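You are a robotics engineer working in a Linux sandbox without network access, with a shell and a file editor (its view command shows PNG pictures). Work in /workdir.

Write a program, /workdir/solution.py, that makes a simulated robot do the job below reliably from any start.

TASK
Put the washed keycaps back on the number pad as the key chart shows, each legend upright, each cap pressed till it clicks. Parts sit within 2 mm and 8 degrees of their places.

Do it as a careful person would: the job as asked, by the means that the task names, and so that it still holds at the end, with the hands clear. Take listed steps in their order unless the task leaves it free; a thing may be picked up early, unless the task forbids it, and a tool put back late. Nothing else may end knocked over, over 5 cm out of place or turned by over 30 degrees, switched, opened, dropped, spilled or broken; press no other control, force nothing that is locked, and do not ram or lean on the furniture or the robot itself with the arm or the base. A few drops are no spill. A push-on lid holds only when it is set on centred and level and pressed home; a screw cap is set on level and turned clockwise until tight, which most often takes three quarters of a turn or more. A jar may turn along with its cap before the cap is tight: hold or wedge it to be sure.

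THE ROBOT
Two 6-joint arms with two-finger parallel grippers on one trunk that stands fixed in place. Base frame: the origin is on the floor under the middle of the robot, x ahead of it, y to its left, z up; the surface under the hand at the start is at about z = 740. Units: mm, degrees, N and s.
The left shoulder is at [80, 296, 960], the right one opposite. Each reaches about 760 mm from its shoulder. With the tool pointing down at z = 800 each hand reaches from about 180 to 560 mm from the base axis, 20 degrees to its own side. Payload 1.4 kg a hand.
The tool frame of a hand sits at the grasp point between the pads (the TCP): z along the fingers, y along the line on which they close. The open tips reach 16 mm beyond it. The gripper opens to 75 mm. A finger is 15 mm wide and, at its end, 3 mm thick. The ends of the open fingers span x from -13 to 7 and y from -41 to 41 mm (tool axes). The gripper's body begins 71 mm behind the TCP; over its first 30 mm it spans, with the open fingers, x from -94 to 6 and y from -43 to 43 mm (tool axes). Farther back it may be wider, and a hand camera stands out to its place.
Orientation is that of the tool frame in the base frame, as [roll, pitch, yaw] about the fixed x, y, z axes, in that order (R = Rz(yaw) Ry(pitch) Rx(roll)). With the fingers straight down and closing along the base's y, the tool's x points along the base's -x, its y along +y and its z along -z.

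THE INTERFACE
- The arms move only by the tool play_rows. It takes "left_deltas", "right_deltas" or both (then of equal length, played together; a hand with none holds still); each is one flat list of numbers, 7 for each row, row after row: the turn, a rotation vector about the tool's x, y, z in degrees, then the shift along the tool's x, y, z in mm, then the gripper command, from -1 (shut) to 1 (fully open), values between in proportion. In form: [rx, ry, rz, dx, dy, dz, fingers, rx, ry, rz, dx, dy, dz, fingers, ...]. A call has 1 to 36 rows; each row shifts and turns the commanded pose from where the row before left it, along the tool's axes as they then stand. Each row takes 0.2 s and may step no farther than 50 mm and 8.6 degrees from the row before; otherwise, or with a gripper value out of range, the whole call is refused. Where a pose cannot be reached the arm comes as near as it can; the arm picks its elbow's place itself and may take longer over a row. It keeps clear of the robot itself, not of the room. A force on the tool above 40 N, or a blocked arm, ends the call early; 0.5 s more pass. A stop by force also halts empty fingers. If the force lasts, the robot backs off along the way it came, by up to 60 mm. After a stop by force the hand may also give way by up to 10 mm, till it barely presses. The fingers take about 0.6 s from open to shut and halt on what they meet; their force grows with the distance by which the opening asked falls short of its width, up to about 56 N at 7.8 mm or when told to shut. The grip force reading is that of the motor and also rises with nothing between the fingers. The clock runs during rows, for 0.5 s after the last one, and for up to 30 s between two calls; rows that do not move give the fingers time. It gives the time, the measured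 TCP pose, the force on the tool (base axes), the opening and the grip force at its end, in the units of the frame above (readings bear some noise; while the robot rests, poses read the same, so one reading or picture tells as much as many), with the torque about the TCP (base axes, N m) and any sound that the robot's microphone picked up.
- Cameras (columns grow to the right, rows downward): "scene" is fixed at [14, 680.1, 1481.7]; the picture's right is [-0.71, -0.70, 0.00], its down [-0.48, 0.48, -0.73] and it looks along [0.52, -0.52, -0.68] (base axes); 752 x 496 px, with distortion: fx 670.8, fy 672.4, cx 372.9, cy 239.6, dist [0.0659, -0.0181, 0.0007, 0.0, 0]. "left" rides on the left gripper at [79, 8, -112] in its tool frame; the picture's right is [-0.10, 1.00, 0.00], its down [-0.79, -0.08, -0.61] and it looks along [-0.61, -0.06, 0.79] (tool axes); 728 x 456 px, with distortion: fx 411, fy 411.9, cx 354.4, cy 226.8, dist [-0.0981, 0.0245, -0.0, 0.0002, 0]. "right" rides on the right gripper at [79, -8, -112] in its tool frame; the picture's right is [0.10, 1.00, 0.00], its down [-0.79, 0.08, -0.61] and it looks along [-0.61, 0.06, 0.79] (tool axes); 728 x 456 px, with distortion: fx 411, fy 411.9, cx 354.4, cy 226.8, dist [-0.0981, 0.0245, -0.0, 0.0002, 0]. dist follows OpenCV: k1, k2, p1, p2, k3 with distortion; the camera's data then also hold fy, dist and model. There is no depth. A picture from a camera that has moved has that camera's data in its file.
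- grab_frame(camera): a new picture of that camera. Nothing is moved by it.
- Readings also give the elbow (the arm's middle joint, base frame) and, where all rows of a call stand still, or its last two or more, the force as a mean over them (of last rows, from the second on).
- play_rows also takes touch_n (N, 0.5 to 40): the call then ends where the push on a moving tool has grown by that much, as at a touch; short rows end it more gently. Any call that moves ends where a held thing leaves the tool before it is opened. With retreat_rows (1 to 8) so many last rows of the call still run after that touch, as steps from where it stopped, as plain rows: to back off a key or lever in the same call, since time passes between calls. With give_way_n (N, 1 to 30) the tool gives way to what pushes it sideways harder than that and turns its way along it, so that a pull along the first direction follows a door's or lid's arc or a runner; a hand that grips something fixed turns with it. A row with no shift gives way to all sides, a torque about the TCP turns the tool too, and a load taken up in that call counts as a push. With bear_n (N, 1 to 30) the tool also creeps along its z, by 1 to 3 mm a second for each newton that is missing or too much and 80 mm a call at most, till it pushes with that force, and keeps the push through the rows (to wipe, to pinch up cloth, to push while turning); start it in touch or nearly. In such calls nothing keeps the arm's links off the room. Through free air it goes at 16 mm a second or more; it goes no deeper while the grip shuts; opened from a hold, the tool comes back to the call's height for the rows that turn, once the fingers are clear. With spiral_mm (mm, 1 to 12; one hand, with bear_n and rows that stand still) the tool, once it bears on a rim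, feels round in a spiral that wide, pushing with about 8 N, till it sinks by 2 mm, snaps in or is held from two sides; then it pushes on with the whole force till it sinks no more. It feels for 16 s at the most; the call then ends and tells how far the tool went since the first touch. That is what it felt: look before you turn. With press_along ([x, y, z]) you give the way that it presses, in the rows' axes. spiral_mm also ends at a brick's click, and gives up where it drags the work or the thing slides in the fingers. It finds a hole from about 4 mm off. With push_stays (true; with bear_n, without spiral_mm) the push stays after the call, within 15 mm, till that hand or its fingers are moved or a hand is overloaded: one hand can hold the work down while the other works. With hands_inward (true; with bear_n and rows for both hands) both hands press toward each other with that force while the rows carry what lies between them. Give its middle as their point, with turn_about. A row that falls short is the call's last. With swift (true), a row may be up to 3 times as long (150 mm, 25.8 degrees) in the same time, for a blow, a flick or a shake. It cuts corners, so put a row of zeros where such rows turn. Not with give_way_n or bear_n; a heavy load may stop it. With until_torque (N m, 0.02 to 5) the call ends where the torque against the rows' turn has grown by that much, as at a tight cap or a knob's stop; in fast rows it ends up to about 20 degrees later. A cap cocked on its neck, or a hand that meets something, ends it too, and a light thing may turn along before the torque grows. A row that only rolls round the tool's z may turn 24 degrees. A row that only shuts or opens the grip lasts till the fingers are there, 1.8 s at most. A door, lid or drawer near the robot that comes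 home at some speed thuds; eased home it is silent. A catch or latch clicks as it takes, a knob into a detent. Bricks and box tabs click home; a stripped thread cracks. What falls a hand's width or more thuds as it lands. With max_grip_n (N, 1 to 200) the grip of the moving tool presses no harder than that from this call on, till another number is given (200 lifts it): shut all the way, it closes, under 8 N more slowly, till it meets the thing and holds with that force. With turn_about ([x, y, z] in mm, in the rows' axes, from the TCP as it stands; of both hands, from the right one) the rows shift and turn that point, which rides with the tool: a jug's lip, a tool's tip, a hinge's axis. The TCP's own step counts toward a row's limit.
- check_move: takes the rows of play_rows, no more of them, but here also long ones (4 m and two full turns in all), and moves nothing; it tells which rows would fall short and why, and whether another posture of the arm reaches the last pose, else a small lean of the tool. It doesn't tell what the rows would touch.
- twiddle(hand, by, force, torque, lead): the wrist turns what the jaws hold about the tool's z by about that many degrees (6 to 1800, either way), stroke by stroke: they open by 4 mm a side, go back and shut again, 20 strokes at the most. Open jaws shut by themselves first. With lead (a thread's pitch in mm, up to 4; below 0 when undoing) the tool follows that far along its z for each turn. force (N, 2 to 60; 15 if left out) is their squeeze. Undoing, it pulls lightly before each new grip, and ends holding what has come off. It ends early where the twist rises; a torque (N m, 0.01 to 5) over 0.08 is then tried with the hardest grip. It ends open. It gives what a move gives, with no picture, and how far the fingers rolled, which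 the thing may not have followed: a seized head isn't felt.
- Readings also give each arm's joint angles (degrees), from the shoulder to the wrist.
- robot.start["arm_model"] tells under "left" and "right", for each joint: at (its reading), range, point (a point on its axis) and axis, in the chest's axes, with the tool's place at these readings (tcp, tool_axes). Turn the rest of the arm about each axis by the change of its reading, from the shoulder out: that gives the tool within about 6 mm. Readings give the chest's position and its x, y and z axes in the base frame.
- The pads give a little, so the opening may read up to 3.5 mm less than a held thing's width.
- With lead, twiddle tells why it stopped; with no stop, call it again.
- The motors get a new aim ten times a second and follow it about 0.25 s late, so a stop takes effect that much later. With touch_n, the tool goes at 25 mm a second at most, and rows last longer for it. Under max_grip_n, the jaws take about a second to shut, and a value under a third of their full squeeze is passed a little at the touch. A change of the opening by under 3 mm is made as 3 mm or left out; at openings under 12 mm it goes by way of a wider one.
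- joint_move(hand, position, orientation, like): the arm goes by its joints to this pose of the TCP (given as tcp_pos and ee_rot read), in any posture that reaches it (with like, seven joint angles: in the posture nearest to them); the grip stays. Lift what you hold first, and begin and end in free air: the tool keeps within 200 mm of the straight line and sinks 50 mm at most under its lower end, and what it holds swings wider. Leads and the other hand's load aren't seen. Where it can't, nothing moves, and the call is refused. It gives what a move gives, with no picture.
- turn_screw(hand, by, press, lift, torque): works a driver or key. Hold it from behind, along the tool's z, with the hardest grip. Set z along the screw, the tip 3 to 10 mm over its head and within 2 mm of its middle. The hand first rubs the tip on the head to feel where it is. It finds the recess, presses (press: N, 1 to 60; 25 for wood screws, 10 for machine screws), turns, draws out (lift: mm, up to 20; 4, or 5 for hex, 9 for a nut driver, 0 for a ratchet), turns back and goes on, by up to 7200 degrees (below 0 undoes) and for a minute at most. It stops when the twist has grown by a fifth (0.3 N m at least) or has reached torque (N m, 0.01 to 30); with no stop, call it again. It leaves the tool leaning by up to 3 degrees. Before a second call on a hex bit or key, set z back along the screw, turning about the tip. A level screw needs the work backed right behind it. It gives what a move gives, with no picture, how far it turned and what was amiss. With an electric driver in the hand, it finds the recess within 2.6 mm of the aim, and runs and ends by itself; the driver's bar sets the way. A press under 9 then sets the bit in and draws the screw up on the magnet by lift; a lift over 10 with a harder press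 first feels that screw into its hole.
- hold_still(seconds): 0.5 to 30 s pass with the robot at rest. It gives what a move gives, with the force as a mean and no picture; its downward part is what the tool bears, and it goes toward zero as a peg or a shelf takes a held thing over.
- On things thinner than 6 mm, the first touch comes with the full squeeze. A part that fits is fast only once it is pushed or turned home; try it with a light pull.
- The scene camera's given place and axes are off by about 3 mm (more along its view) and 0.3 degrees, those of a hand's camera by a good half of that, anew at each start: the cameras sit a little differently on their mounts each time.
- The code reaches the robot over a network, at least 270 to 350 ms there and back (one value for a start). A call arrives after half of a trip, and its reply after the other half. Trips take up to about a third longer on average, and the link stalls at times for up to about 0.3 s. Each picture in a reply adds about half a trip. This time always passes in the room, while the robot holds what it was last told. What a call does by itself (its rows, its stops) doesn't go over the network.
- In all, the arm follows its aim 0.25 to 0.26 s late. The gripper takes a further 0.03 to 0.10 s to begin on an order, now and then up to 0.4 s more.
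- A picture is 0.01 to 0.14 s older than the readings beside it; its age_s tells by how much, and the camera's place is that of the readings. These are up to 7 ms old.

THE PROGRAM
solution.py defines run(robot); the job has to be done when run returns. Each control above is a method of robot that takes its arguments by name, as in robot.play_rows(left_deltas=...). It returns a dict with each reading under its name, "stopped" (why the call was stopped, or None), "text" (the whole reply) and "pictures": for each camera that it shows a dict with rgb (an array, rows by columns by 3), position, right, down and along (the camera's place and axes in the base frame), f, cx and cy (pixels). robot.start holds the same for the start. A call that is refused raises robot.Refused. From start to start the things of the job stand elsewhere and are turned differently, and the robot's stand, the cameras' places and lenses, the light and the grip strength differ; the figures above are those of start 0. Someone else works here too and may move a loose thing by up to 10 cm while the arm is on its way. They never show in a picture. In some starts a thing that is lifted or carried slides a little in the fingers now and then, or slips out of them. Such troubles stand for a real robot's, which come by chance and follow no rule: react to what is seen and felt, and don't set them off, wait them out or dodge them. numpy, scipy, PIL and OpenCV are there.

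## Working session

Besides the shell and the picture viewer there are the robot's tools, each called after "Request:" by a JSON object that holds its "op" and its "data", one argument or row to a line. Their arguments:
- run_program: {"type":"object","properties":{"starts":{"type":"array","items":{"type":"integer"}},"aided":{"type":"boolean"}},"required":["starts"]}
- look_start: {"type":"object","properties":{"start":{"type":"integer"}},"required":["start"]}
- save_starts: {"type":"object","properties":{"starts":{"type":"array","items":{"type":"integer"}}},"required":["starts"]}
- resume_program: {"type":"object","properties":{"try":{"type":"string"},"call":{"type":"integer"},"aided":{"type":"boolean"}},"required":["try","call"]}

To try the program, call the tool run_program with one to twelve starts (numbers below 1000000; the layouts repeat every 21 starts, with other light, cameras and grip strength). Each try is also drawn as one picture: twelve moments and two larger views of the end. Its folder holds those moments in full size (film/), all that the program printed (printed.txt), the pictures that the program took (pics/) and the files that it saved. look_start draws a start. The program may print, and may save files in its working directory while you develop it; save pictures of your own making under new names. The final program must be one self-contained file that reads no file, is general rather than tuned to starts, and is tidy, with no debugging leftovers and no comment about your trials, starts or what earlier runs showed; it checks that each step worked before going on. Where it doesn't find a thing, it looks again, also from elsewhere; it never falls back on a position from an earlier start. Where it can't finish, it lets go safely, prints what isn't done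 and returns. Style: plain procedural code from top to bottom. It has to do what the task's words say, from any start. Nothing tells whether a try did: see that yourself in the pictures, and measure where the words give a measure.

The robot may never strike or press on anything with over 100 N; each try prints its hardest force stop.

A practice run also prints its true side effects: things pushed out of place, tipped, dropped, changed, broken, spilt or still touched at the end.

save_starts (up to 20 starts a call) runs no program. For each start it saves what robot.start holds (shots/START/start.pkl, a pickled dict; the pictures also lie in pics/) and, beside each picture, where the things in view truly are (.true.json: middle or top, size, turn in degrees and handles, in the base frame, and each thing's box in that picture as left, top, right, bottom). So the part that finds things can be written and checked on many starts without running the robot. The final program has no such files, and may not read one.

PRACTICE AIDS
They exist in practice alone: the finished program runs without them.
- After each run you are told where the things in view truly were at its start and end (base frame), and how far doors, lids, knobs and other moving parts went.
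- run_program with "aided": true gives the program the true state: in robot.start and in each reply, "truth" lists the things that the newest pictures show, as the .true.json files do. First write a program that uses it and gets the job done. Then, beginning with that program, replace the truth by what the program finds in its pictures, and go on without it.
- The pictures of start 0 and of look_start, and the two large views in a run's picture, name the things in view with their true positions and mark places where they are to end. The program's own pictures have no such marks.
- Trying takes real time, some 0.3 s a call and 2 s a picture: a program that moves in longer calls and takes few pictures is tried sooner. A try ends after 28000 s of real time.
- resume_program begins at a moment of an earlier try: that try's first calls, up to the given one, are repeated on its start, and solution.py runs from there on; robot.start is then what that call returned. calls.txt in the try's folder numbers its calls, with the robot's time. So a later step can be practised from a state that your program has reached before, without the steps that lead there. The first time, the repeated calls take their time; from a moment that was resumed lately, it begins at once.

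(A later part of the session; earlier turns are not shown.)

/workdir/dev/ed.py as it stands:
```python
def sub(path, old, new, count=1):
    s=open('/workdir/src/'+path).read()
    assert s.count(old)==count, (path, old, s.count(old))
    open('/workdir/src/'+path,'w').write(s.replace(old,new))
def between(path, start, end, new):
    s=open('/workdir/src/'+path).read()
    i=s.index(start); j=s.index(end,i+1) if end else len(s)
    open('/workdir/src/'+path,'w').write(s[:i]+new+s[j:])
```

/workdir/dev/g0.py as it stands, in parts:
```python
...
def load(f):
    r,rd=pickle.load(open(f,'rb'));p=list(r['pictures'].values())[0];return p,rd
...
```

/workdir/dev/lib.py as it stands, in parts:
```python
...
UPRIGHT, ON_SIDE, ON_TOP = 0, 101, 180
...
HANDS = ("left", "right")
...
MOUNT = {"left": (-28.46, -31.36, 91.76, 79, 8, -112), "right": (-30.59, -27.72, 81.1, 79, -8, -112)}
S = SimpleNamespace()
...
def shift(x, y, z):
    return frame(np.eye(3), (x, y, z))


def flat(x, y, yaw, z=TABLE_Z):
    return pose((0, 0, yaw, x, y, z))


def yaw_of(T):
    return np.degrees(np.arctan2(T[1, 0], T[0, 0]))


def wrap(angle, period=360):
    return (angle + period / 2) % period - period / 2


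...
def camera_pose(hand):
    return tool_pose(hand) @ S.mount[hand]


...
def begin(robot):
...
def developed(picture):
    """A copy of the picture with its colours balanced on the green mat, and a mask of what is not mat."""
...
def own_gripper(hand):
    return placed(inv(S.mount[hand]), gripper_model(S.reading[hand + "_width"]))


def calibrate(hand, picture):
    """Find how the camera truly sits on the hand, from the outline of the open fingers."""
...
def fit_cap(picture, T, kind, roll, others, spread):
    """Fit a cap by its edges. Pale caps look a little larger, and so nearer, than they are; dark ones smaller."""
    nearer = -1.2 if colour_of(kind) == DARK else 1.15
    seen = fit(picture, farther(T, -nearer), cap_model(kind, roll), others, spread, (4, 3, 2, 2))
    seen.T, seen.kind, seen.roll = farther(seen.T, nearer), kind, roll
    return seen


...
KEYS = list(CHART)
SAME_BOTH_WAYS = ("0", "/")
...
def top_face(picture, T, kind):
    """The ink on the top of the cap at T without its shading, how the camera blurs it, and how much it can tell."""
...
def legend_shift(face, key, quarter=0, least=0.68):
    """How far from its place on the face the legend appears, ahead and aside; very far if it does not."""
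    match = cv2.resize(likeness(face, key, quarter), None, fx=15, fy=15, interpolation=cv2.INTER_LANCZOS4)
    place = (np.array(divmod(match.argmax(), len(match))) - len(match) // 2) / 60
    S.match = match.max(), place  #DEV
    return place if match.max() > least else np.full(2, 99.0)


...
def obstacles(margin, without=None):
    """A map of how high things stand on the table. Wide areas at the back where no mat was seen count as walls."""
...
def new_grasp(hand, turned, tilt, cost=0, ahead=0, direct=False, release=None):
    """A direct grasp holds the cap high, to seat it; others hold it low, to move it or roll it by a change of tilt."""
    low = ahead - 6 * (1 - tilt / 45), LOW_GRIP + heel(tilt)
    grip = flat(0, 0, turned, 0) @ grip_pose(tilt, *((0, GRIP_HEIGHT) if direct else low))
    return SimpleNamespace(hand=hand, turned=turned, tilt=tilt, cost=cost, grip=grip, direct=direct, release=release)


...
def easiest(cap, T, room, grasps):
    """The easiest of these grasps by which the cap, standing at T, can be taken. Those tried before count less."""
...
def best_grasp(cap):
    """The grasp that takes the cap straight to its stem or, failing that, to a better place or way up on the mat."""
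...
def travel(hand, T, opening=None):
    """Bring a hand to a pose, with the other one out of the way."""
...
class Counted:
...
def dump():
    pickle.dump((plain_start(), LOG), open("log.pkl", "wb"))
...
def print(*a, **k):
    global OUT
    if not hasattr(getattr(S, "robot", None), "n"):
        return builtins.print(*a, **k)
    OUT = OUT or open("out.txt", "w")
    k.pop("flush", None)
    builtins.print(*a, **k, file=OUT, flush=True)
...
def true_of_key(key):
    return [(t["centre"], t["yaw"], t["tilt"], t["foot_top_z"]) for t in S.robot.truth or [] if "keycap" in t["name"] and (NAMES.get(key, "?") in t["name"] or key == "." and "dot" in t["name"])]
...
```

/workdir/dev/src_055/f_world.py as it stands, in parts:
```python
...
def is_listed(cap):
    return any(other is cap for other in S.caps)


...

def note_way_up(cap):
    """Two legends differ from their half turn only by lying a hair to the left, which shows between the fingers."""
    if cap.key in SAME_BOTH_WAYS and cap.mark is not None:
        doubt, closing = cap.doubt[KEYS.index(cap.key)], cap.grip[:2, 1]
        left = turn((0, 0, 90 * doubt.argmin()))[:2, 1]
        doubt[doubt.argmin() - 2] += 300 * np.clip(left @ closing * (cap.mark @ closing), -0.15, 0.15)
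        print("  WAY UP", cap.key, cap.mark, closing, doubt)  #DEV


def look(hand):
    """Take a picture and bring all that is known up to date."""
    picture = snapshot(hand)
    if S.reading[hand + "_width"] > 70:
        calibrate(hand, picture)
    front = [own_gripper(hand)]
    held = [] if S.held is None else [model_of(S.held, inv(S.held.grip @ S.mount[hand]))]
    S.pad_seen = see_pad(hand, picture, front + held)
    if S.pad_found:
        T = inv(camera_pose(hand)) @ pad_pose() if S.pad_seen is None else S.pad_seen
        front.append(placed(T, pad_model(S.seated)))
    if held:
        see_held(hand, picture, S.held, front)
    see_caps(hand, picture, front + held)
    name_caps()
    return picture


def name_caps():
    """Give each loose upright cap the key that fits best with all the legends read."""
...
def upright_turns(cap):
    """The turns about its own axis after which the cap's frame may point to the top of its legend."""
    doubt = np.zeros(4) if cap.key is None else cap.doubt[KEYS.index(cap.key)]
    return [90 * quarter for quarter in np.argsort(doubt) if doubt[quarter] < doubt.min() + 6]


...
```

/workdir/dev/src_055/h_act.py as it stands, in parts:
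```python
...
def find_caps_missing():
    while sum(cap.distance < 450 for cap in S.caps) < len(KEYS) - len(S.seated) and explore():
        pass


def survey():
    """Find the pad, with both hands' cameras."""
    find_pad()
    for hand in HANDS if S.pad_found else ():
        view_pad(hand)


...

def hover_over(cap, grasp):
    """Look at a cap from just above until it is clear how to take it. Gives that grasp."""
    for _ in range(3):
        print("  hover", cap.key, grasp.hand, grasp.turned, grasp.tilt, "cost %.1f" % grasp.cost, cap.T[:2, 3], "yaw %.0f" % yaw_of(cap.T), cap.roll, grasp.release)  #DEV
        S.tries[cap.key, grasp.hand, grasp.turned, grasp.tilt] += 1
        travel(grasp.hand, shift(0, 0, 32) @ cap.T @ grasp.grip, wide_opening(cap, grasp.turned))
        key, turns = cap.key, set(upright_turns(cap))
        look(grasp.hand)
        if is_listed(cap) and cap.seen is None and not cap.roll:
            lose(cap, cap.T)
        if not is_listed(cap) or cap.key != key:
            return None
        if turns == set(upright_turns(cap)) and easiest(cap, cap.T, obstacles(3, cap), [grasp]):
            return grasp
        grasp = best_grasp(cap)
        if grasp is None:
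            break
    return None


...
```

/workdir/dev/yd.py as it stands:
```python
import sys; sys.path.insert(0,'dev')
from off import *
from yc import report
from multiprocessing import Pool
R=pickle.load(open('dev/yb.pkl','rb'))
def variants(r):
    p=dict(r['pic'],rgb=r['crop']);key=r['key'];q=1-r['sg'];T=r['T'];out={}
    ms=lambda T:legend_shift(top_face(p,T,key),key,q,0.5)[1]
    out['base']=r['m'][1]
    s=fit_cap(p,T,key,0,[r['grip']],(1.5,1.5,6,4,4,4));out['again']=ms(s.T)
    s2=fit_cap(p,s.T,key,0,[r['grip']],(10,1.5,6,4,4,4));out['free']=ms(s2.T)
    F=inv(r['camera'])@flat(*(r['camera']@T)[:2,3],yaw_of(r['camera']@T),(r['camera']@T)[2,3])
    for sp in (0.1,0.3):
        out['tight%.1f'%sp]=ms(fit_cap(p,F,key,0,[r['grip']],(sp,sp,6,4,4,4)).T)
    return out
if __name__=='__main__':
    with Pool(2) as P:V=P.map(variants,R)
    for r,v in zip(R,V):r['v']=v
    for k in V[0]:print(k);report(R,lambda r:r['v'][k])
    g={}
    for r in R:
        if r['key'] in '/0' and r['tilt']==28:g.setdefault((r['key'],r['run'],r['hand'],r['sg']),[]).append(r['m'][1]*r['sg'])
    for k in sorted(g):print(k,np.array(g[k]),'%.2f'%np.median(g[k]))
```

```bash
cd /workdir; cat > dev/ye.py <<'EOF'
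import sys; sys.path.insert(0,'dev')
from off import *
from yd import variants, R
from multiprocessing import Pool
if __name__=='__main__':
    with Pool(2) as P:V=P.map(variants,R)
    rows=[dict(key=r['key'],run=r['run'],hand=r['hand'],sg=r['sg'],tilt=r['tilt'],cam=r['cam'],v=v) for r,v in zip(R,V)]
    pickle.dump(rows,open('dev/ye.pkl','wb'))
EOF
time python dev/ye.py; cat > dev/yf.py <<'EOF'
import pickle,numpy as np
np.set_printoptions(precision=2,suppress=True,linewidth=200)
R=pickle.load(open('/workdir/dev/ye.pkl','rb'))
for name,get in (('base',lambda v:v['base']),('tight',lambda v:v['tight0.3']),('avg',lambda v:(v['base']+v['tight0.1'])/2)):
  for key in ('/','0','Num','-','*'):
    for tilt in (28,10,-6):
        g={}
        for r in R:
            if r['key']==key and r['tilt']==tilt and abs(get(r['v']))<1: g.setdefault((r['run'],r['hand']),[]).append(get(r['v'])*r['sg'])
        m=np.array([np.mean(v) for v in g.values()])
        print(name,key,tilt,len(m),'mean %.3f sd %.3f z %.1f'%(m.mean(),m.std(ddof=1),m.mean()/m.std(ddof=1)),m if key in '/0' else '')
EOF
python dev/yf.py; cat src/d_see.py
```

```text
base / 28 11 mean 0.099 sd 0.070 z 1.4 [ 0.11  0.04  0.06  0.11 -0.03  0.18  0.09  0.23  0.15  0.08  0.07]
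base / 10 9 mean 0.077 sd 0.053 z 1.5 [0.08 0.04 0.02 0.06 0.06 0.19 0.11 0.02 0.11]
base / -6 9 mean 0.064 sd 0.053 z 1.2 [0.06 0.03 0.01 0.08 0.02 0.18 0.06 0.1  0.03]
base 0 28 10 mean 0.112 sd 0.124 z 0.9 [-0.03  0.24  0.09  0.16  0.    0.02  0.01  0.06  0.24  0.34]
base 0 10 9 mean 0.091 sd 0.083 z 1.1 [ 0.14  0.07  0.23  0.02  0.05  0.19  0.07  0.08 -0.04]
base 0 -6 7 mean 0.138 sd 0.036 z 3.8 [0.13 0.19 0.11 0.1  0.18 0.12 0.14]
base Num 28 8 mean 0.098 sd 0.042 z 2.3 
base Num 10 7 mean 0.085 sd 0.041 z 2.1 
base Num -6 4 mean 0.093 sd 0.046 z 2.0 
base - 28 10 mean 0.123 sd 0.028 z 4.3 
base - 10 10 mean 0.143 sd 0.030 z 4.7 
base - -6 9 mean 0.139 sd 0.086 z 1.6 
base * 28 10 mean -0.102 sd 0.053 z -1.9 
base * 10 9 mean -0.080 sd 0.039 z -2.0 
base * -6 7 mean -0.065 sd 0.043 z -1.5 
tight / 28 11 mean 0.118 sd 0.073 z 1.6 [0.12 0.06 0.02 0.17 0.04 0.19 0.11 0.27 0.14 0.06 0.11]
tight / 10 9 mean 0.086 sd 0.068 z 1.3 [0.08 0.04 0.02 0.07 0.05 0.24 0.11 0.03 0.13]
tight / -6 9 mean 0.070 sd 0.055 z 1.3 [0.05 0.03 0.03 0.09 0.03 0.19 0.06 0.11 0.04]
tight 0 28 10 mean 0.118 sd 0.067 z 1.8 [0.09 0.14 0.18 0.09 0.01 0.16 0.07 0.12 0.07 0.24]
tight 0 10 9 mean 0.111 sd 0.056 z 2.0 [0.1  0.12 0.23 0.07 0.06 0.16 0.07 0.1  0.07]
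tight 0 -6 7 mean 0.135 sd 0.031 z 4.4 [0.14 0.18 0.11 0.13 0.16 0.09 0.13]
tight Num 28 8 mean 0.110 sd 0.044 z 2.5 
tight Num 10 7 mean 0.084 sd 0.050 z 1.7 
tight Num -6 4 mean 0.084 sd 0.045 z 1.9 
tight - 28 10 mean 0.133 sd 0.045 z 3.0 
tight - 10 10 mean 0.151 sd 0.042 z 3.6 
tight - -6 9 mean 0.154 sd 0.103 z 1.5 
tight * 28 10 mean -0.076 sd 0.071 z -1.1 
tight * 10 9 mean -0.069 sd 0.042 z -1.7 
tight * -6 7 mean -0.075 sd 0.038 z -2.0 
avg / 28 11 mean 0.109 sd 0.070 z 1.6 [0.11 0.05 0.04 0.14 0.01 0.19 0.1  0.25 0.15 0.07 0.09]
avg / 10 9 mean 0.082 sd 0.060 z 1.4 [0.08 0.04 0.02 0.07 0.05 0.21 0.11 0.03 0.12]
avg / -6 9 mean 0.067 sd 0.054 z 1.2 [0.05 0.03 0.02 0.09 0.02 0.19 0.06 0.1  0.04]
avg 0 28 10 mean 0.114 sd 0.081 z 1.4 [0.03 0.18 0.14 0.12 0.   0.1  0.04 0.1  0.15 0.28]
avg 0 10 9 mean 0.102 sd 0.066 z 1.6 [0.12 0.1  0.23 0.06 0.05 0.18 0.07 0.09 0.02]
avg 0 -6 7 mean 0.136 sd 0.033 z 4.1 [0.14 0.19 0.11 0.11 0.17 0.1  0.14]
avg Num 28 8 mean 0.104 sd 0.038 z 2.7 
avg Num 10 7 mean 0.084 sd 0.045 z 1.9 
avg Num -6 4 mean 0.090 sd 0.044 z 2.0 
avg - 28 10 mean 0.129 sd 0.033 z 3.9 
avg - 10 10 mean 0.147 sd 0.037 z 4.0 
avg - -6 9 mean 0.146 sd 0.093 z 1.6 
avg * 28 10 mean -0.088 sd 0.060 z -1.5 
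avg * 10 9 mean -0.074 sd 0.040 z -1.9 
avg * -6 7 mean -0.069 sd 0.040 z -1.7 
# ---------------------------------------------------------------- finding things

def developed(picture):
    """A copy of the picture with its colours balanced on the green mat, and a mask of what is not mat."""
    rgb = picture["rgb"].astype(np.float32)
    smooth = cv2.GaussianBlur(rgb, (0, 0), 1.0)
    logs = np.log(smooth + 3)
    hue = logs[..., 1:2] - logs[..., ::2]
    green = (hue[..., 0] > 0.2) & (hue.sum(2) > 0.5) & (hue[..., 1] > 0.05)
    if not green.any():
        green[:] = True
    mask = (np.median(hue[green], axis=0) - hue > (0.16, 0.2)).any(2).astype(np.uint8)
    for operation in (cv2.MORPH_OPEN, cv2.MORPH_CLOSE):
        mask = cv2.morphologyEx(mask, operation, np.ones((3, 3), np.uint8))
    gain = COLOURS[MAT] / np.maximum(np.median(smooth[green], axis=0), 1)
    return dict(picture, rgb=rgb * gain.astype(np.float32), things=mask > 0)


def snapshot(hand):
    reply = S.robot.grab_frame(camera=hand)
    return keep(hand, developed(reply["pictures"][hand]), reply)  #DEV
    return developed(reply["pictures"][hand])


def own_gripper(hand):
    return placed(inv(S.mount[hand]), gripper_model(S.reading[hand + "_width"]))


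def calibrate(hand, picture):
    """Find how the camera truly sits on the hand, from the outline of the open fingers."""
    solids, colours = gripper_model(S.reading[hand + "_width"])
    given = inv(pose(MOUNT[hand]))
    seen = fit(picture, given, (solids[:4], colours[:4]), [placed(given, (solids[4:], colours[4:]))],
               (0.1, 0.1, 0.1, 4, 4, 4), (12, 8, 5, 3, 2, 2))
    if seen.count > S.calibrated[hand]:
        S.mount[hand], S.calibrated[hand] = inv(seen.T), seen.count


def outline_mask(picture, solids, margin=0):
    mask = np.zeros(picture["rgb"].shape[:2], np.uint8)
    for solid in solids:
        line = solid[EDGES[:, 0]] + (solid[EDGES[:, 1]] - solid[EDGES[:, 0]]) * np.linspace(0, 1, 5)[:, None, None]
        line = line[line[..., 2] > 5]
        line = line[(abs(line[:, :2]) < 1.6 * line[:, 2:]).all(1)]
        if len(line) > 2:
            hull = cv2.convexHull((project(picture, line) * 16).round().astype(np.int32))
            cv2.fillConvexPoly(mask, hull, 1, shift=4)
    return cv2.dilate(mask, np.ones((2 * margin + 1,) * 2, np.uint8)) > 0


def on_plane(picture, camera, pixel, z):
    direction = camera[:3, :3] @ rays(picture, pixel)[0]
    return camera[:3, 3] + direction * (z - camera[2, 3]) / min(direction[2], -0.05)


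def sampled(picture, image, points):
    """The image at points given in the camera's frame; zero where they are out of view."""
    ahead = (abs(points[..., :2]) < 1.3 * points[..., 2:]).all(-1)
    pixels = np.where(ahead[..., None], project(picture, np.where(ahead[..., None], points, 1)), -9)
    return cv2.remap(np.asarray(image, np.float32), pixels.astype(np.float32), None, cv2.INTER_LINEAR)


def search_pad(hand, picture, front):
    """Look for the pad anywhere in the picture, by comparing its drawn likeness with a view from above."""
    camera, model = camera_pose(hand), pad_model(S.seated)
    step, level = 1.5, TABLE_Z + 20
    x, y = np.meshgrid(np.arange(250, 800, step), np.arange(-250, 450, step), indexing="ij")
    points = apply(inv(camera), np.dstack([x, y, np.full_like(x, level)]))
    known = sampled(picture, ~outline_mask(picture, joined(front)[0], 5), points)[..., None] > 0.99
    view = (sampled(picture, picture["rgb"] / COLOURS[MAT], points) - 1) * known
    view = cv2.GaussianBlur(np.clip(view, -1, 1.2), (0, 0), 1.2)
    near = np.dstack([*np.meshgrid(*[np.arange(-60, 61) * step] * 2, indexing="ij"), np.zeros((121, 121))])
    guesses = []
    for yaw in range(-30, 31, 6):
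        place = np.array([520, 100, level])
        for _ in range(2):
            directions = apply(inv(camera), place + near).reshape(-1, 3)
            solids = placed(inv(camera) @ flat(*place[:2], yaw), model)[0]
            hit = cast(solids, directions / np.maximum(directions[:, 2:], 1))[1]
            drawn = (COLOURS[np.r_[model[1], MAT][hit]] / COLOURS[MAT] - 1).reshape(121, 121, 3)
            drawn = cv2.GaussianBlur(drawn.astype(np.float32), (0, 0), 1.2)
            match = cv2.matchTemplate(view, drawn, cv2.TM_CCORR_NORMED)
            i, j = np.unravel_index(np.nan_to_num(match).argmax(), match.shape)
            place = np.array([x[i + 60, 0], y[0, j + 60], level])
        guesses.append((match[i, j], flat(*place[:2], yaw)))
    guesses.sort(key=lambda guess: -guess[0])
    fits = [fit(picture, inv(camera) @ T, model, front, (6, 6, 6, 15, 15, 15), (8, 6, 4, 3, 2, 2))
            for _, T in guesses[:3]]
    return max(fits, key=lambda seen: seen.share * seen.count)


def farther(T, distance):
    return shift(*T[:3, 3] * distance / norm(T[:3, 3])) @ T


def fit_cap(picture, T, kind, roll, others, spread):
    """Fit a cap by its edges. Pale caps look a little larger, and so nearer, than they are; dark ones smaller."""
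    nearer = -1.2 if colour_of(kind) == DARK else 1.15
    seen = fit(picture, farther(T, -nearer), cap_model(kind, roll), others, spread, (4, 3, 2, 2))
    seen.T, seen.kind, seen.roll = farther(seen.T, nearer), kind, roll
    return seen


def kinds_like(pixels):
    """A key of each shape that comes in the colour of these pixels."""
    red, _, blue = np.median(pixels, axis=0)
    if blue < 0.75 * red:
        return ["Enter"]
    red, _, blue = np.median(pixels[pixels.sum(1) >= np.percentile(pixels.sum(1), 55)], axis=0)
    return ["1", "0"] if blue < 1.055 * red else ["-", "+"]


def fit_patch(picture, camera, patch, hidden, front, roll):
    """Fit a cap that lies this way up to a patch of the picture that is of about a cap's size."""
    pixels = np.argwhere(patch)
    middle, (top, left), (bottom, right) = pixels.mean(0)[::-1], np.maximum(pixels.min(0) - 30, 0), pixels.max(0) + 30
    part, shown = patch[top:bottom, left:right], ~hidden[top:bottom, left:right]
    tries = []
    for kind in kinds_like(picture["rgb"][patch]):
        corners = cap_model(kind, roll)[0][0]
        place = on_plane(picture, camera, middle, TABLE_Z + corners[:, 2].mean())
        for yaw in range(0, symmetry(kind, roll), 10):
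            T = flat(*place[:2], yaw)
            hull = cv2.convexHull(project(picture, apply(inv(camera) @ T, corners)).astype(np.float32))
            moments = cv2.moments(hull)
            centre = np.array([moments["m10"], moments["m01"]]) / moments["m00"]
            T[:2, 3] += (place - on_plane(picture, camera, centre, place[2]))[:2]
            drawn = np.zeros(part.shape, np.uint8)
            cv2.fillConvexPoly(drawn, ((hull + middle - centre - (left, top)) * 16).astype(np.int32), 1, shift=4)
            both = drawn[part].sum()
            tries.append((both / (len(pixels) + drawn[shown].sum() - both), kind, T))
    tries.sort(key=lambda t: -t[0])
    other_ways = [t for t in tries if abs(wrap(yaw_of(t[2]) - yaw_of(tries[0][2]))) > 45 and roll == ON_SIDE]
    fits = []
    for overlap, kind, T in tries[:1] + other_ways[:1]:
        fits.append(fit_cap(picture, inv(camera) @ T, kind, roll, front, (1.5, 1.5, 10, 5, 5, 5)))
        fits[-1].overlap = overlap
    return max(fits, key=merit)


def merit(seen):
    return seen.share + 2 * seen.overlap


def find_caps(hand, picture, front):
    """Fit a cap to each cap-sized patch on the mat; front lists the models of what else is in view."""
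    camera, hidden = camera_pose(hand), outline_mask(picture, joined(front)[0], 4)
    rim = np.pad(hidden[3:-3, 3:-3], 3, constant_values=True)
    rim = cv2.dilate(rim.astype(np.uint8), np.ones((3, 3), np.uint8)) > 0
    count, labels, stats, middles = cv2.connectedComponentsWithStats((picture["things"] & ~hidden).astype(np.uint8))
    found = []
    for i in range(1, count):
        distance = apply(inv(camera), on_plane(picture, camera, middles[i], TABLE_Z + 6))[2]
        if not 150 < stats[i, 4] * (distance / picture["f"]) ** 2 < 1500 or distance > 450:
            continue
        patch = labels == i
        whole = rim[patch].sum() < 0.8 * np.sqrt(stats[i, 4])
        seen = fit_patch(picture, camera, patch, hidden, front, UPRIGHT)
        if whole and norm(seen.T[:3, 3]) < 340 and read_legend(top_face(picture, seen.T, seen.kind), seen.kind) is None:
            seen = max([seen] + [fit_patch(picture, camera, patch, hidden, front, roll) for roll in (ON_SIDE, ON_TOP)],
                       key=merit)
        seen.whole = whole and seen.overlap > 0.7
        if seen.overlap > 0.6 and seen.share > 0.5 or whole and seen.overlap > 0.75:
            found.append(seen)
    return found


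real	0m16.431s
user	0m31.223s
sys	0m0.403s
```

```bash
cd /workdir; cat > dev/yg.py <<'EOF'
import pickle,numpy as np
np.set_printoptions(precision=2,suppress=True,linewidth=200)
R=pickle.load(open('/workdir/dev/ye.pkl','rb'))
get=lambda v:v['tight0.3']
for key in ('/','0'):
    g={}
    for r in R:
        if r['key']==key and abs(get(r['v']))<1: g.setdefault((r['run'],r['hand'],r['sg']),[]).append((get(r['v']),r['cam'][1],r['tilt'],r['v']['base']))
    for k in sorted(g):
        a=np.array(g[k]); print(key,k,len(a),'raw %.3f base %.3f cam %.2f'%(a[:,0].mean(),a[:,3].mean(),a[:,1].mean()),' signed %.3f'%(a[:,0].mean()*k[2]), [ '%d: %.2f'%(t,a[a[:,2]==t,0].mean()*k[2]) for t in (28,10,-6) if (a[:,2]==t).any()])
for ks in (['/','Num','-','*'],['0'],['/']):
  for name in ('base','tight0.3','tight0.1'):
    Q=[r for r in R if r['key'] in ks and abs(r['v'][name])<1]
    A=np.array([[(r['key']==k)*r['sg'] for k in ks]+[1,r['cam'][1]] for r in Q],float);y=np.array([r['v'][name] for r in Q])
    x=np.linalg.lstsq(A,y)[0];e=y-A@x;g={}
    for r,v in zip(Q,e):g.setdefault((r['run'],r['key']),[]).append(v)
    print(ks,name,np.round(x*100)/100, x[-2:].round(3).tolist(),'group rms %.3f'%np.std([np.mean(v) for v in g.values()]))
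EOF
python dev/yg.py; sed -n 1,40p dev/yb.py
```

```text
/ ('057_start1', 'left', 1) 18 raw 0.084 base 0.081 cam -0.32  signed 0.084 ['28: 0.12', '10: 0.08', '-6: 0.05']
/ ('057_start10', 'left', -1) 18 raw -0.041 base -0.038 cam -0.22  signed 0.041 ['28: 0.06', '10: 0.04', '-6: 0.03']
/ ('057_start11', 'left', 1) 12 raw 0.022 base 0.040 cam 0.10  signed 0.022 ['28: 0.02', '10: 0.02']
/ ('057_start11', 'right', 1) 6 raw 0.028 base 0.014 cam -0.19  signed 0.028 ['-6: 0.03']
/ ('057_start12', 'left', -1) 6 raw -0.169 base -0.108 cam 3.22  signed 0.169 ['28: 0.17']
/ ('057_start13', 'left', 1) 18 raw 0.069 base 0.036 cam -2.16  signed 0.069 ['28: 0.04', '10: 0.07', '-6: 0.09']
/ ('057_start2', 'left', -1) 6 raw -0.192 base -0.181 cam -1.23  signed 0.192 ['28: 0.19']
/ ('057_start3', 'left', 1) 18 raw 0.064 base 0.057 cam 1.13  signed 0.064 ['28: 0.11', '10: 0.05', '-6: 0.03']
/ ('057_start4', 'left', -1) 18 raw -0.233 base -0.201 cam 0.99  signed 0.233 ['28: 0.27', '10: 0.24', '-6: 0.19']
/ ('057_start7', 'left', -1) 18 raw -0.106 base -0.106 cam -1.25  signed 0.106 ['28: 0.14', '10: 0.11', '-6: 0.06']
/ ('057_start8', 'left', -1) 18 raw -0.065 base -0.067 cam 0.19  signed 0.065 ['28: 0.06', '10: 0.03', '-6: 0.11']
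/ ('057_start9', 'left', -1) 6 raw -0.128 base -0.106 cam 0.30  signed 0.128 ['10: 0.13']
/ ('057_start9', 'left', 1) 6 raw 0.042 base 0.033 cam -1.47  signed 0.042 ['-6: 0.04']
/ ('057_start9', 'right', -1) 6 raw -0.106 base -0.075 cam 2.33  signed 0.106 ['28: 0.11']
0 ('057_start1', 'right', -1) 12 raw -0.094 base -0.056 cam 2.07  signed 0.094 ['28: 0.09', '10: 0.10']
0 ('057_start10', 'left', 1) 6 raw 0.144 base 0.128 cam 0.68  signed 0.144 ['-6: 0.14']
0 ('057_start10', 'right', 1) 12 raw 0.133 base 0.154 cam 2.31  signed 0.133 ['28: 0.14', '10: 0.12']
0 ('057_start11', 'right', 1) 18 raw 0.198 base 0.171 cam -0.14  signed 0.198 ['28: 0.18', '10: 0.23', '-6: 0.18']
0 ('057_start12', 'left', -1) 6 raw -0.106 base -0.108 cam -0.30  signed 0.106 ['-6: 0.11']
0 ('057_start12', 'left', 1) 6 raw 0.075 base 0.025 cam 0.38  signed 0.075 ['10: 0.07']
0 ('057_start12', 'right', 1) 6 raw 0.094 base 0.156 cam 1.38  signed 0.094 ['28: 0.09']
0 ('057_start13', 'right', -1) 12 raw -0.033 base -0.024 cam -0.79  signed 0.033 ['28: 0.01', '10: 0.06']
0 ('057_start13', 'right', 1) 6 raw 0.131 base 0.097 cam -1.43  signed 0.131 ['-6: 0.13']
0 ('057_start2', 'right', 1) 18 raw 0.162 base 0.131 cam -1.66  signed 0.162 ['28: 0.16', '10: 0.16', '-6: 0.16']
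0 ('057_start3', 'right', -1) 18 raw -0.075 base -0.066 cam 3.18  signed 0.075 ['28: 0.07', '10: 0.07', '-6: 0.09']
0 ('057_start4', 'right', -1) 6 raw -0.122 base -0.064 cam 2.33  signed 0.122 ['28: 0.12']
0 ('057_start7', 'left', -1) 18 raw -0.103 base -0.154 cam -2.08  signed 0.103 ['28: 0.07', '10: 0.10', '-6: 0.13']
0 ('057_start9', 'right', 1) 12 raw 0.156 base 0.149 cam -3.69  signed 0.156 ['28: 0.24', '10: 0.07']
['/', 'Num', '-', '*'] base [ 0.08  0.09  0.13 -0.08 -0.01  0.01] [-0.012, 0.009] group rms 0.037
['/', 'Num', '-', '*'] tight0.3 [ 0.09  0.09  0.14 -0.07 -0.01  0.01] [-0.014, 0.007] group rms 0.050
['/', 'Num', '-', '*'] tight0.1 [ 0.09  0.09  0.14 -0.07 -0.01  0.01] [-0.015, 0.007] group rms 0.050
['0'] base [0.12 0.03 0.02] [0.026, 0.024] group rms 0.044
['0'] tight0.3 [0.12 0.03 0.01] [0.032, 0.009] group rms 0.035
['0'] tight0.1 [0.12 0.03 0.01] [0.032, 0.007] group rms 0.036
['/'] base [ 0.08 -0.03  0.01] [-0.027, 0.008] group rms 0.045
['/'] tight0.3 [ 0.09 -0.03  0.  ] [-0.03, 0.004] group rms 0.055
['/'] tight0.1 [ 0.09 -0.03  0.  ] [-0.03, 0.004] group rms 0.055
import sys,glob,os; sys.path.insert(0,'dev')
from off import *
from multiprocessing import Pool
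quiet()
def one(run):
    log=load_run(run);th=all_truth(log);rows=[]
    for o in pickle.load(open(f'runs/{run}/way.pkl','rb')):
        d=log[o['n']];h,p=use(d);key=o['key']
        if key not in th:continue
        T=o['seen']@flat(0,0,o['turned'],0)      # x ahead of the fingers
        rel=wrap(th[key]['yaw']+90-yaw_of(o['camera']@T))
        if min(abs(rel),180-abs(rel))>15:continue
        q=0 if abs(rel)<90 else 2
        m=legend_shift(top_face(p,T,key),key,q,0.5)
        c=project(p,apply(T,(0,0,6))).round().astype(int)
        rows.append(dict(o,run=run,sg=1-q,m=m,T=T,cam=inv(T)[:3,3],crop=p['rgb'][c[1]-50:c[1]+50,c[0]-70:c[0]+70].copy(),pic={k:(v-(c[0]-70) if k=='cx' else v-(c[1]-50) if k=='cy' else v) for k,v in p.items() if k not in('rgb','things')},grip=own_gripper(h)))
    return rows
if __name__=='__main__':
    with Pool(2) as P:R=sum(P.map(one,[os.path.basename(r) for r in sorted(glob.glob('runs/057_*'))]),[])
    pickle.dump(R,open('dev/yb.pkl','wb'));print(len(R))
```

```bash
cd /workdir; cp -r src dev/src_056; python - <<'EOF'
import sys; sys.path.insert(0,'dev')
from ed import *
between('f_world.py','def note_way_up(cap):','def look(hand):','''def legend_aside(hand, picture, cap, turned):
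    """How far to the left of its middle a loose cap bears its legend, if its frame is turned so and taken as level."""
    camera = camera_pose(hand)
    T = camera @ cap.seen
    level = inv(camera) @ flat(*T[:2, 3], yaw_of(T) + turned, T[2, 3])
    seen = fit_cap(picture, level, cap.kind, UPRIGHT, [own_gripper(hand)], (0.3, 0.3, 6, 4, 4, 4))
    return legend_shift(top_face(picture, seen.T, cap.kind), cap.key, least=0.5)[1]


''')
sub('h_act.py','''            note_way_up(cap)
''','')
sub('h_act.py','''def hover_over(cap, grasp):
    """Look at a cap from just above until it is clear how to take it. Gives that grasp."""
    for _ in range(3):
''','''def tell_way_up(cap, hand):
    """Two legends differ from their half turn only by lying a hair to the left, which shows in views along them.

    False if the hand cannot get such a view."""
    key, turns, room, asides = cap.key, upright_turns(cap), obstacles(6, cap), []
    views = [easiest(cap, cap.T, room, [new_grasp(hand, turned, tilt, direct=True) for turned in turns])
             for tilt in (-6, 10, 28)]
    for view, (aside, height) in product(filter(None, views), ((0, 37), (3, 34), (-3, 32))):
        travel(hand, shift(0, 0, height) @ cap.T @ view.grip @ shift(0, aside - MOUNT[hand][4], 0), 60)
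        picture = look(hand)
        if not is_listed(cap) or cap.key != key:
            return True
        if cap.seen is not None:
            asides.append(legend_aside(hand, picture, cap, turns[0]))
    if any(views):
        aside = np.median([aside for aside in asides if abs(aside) < 1] or [0])
        cap.doubt[KEYS.index(key), turns[int(aside >= 0)] // 90] += 20
        print("  WAY UP", key, hand, np.array(asides), "%.3f" % aside, "yaw %.0f" % wrap(yaw_of(cap.T) + upright_turns(cap)[0] - 90), true_of_key(key))  #DEV
    return any(views)


def hover_over(cap, grasp):
    """Look at a cap from just above until it is clear how to take it. Gives that grasp."""
    for _ in range(3):
        if cap.key in SAME_BOTH_WAYS and len(upright_turns(cap)) == 2 and tell_way_up(cap, grasp.hand):
            break
''')
EOF
cat > dev/r7.py <<'EOF'
def run(robot):
    robot = Counted(robot)
    begin(robot)
    for hand in HANDS:
        calibrate(hand, developed(robot.start["pictures"][hand]))
    out = []
    try:
        survey()
        find_caps_missing()
        for key in ("/", "0"):
            for _ in range(4):
                name_caps()
                cap = next((c for c in S.caps if c.key == key), None)
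                if cap is None or len(upright_turns(cap)) == 1:
                    break
                grasp = best_grasp(cap)
                if grasp is None or hover_over(cap, grasp) is not None:
                    break
            if cap is not None and true_of_key(key):
                out.append((key, len(upright_turns(cap)), round(wrap(yaw_of(cap.T) + upright_turns(cap)[0] - 90 - true_of_key(key)[0][1]))))
    finally:
        dump()
    builtins.print("END", out)
EOF
bash dev/build.sh dev/r7.py; python -c "import solution"; grep -n "def fit(" -A48 src/b_edges.py
```

```text
195:def fit(picture, T, model, others, spread, spans=(6, 4, 2, 2)):
196-    """Refine a model's pose T in the camera's frame by its edges.
197-
198-    spread is how far T may be off, about and along the model's own axes. Gives the pose,
199-    the information that the picture holds on it, and the share and count of matching edges."""
200-    guess, prior = T, np.diag(1 / np.square(np.array(spread, float)))
201-    for span in spans:
202-        points, normals, change = edge_points(picture, joined([placed(T, model)] + others), len(model[0]))
203-        if len(points) < 10:
204-            return SimpleNamespace(T=guess, information=np.zeros((6, 6)), share=0.0, count=0, points=0)
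205-        found, normals, strength = find_edges(picture, points, normals, change, span)
206-        points = apply(inv(T), points)
207-        pixels = project(picture, apply(T, points))
208-        J = np.stack([((project(picture, apply(T @ pose(d / 100), points)) - pixels) * normals).sum(1) * 100
209-                      for d in np.eye(6)], 1)
210-        for _ in range(4):
211-            error = ((found - project(picture, apply(T, points))) * normals).sum(1)
212-            weight = strength / (1 + (4 * error / span) ** 2)
213-            information = J.T @ (J * weight[:, None])
214-            T = T @ pose(np.linalg.solve(information + prior, J.T @ (weight * error) + prior @ six(inv(T) @ guess)))
215-    good = (strength > 0) & (abs(error) < 0.8)
216-    if DEBUG:  #DEV
217-        picture.setdefault("marks", []).append((found - normals * error[:, None], good))  #DEV
218-    return SimpleNamespace(T=T, information=information, share=good.mean(), count=int(good.sum()), points=len(good))
219-
220-
```

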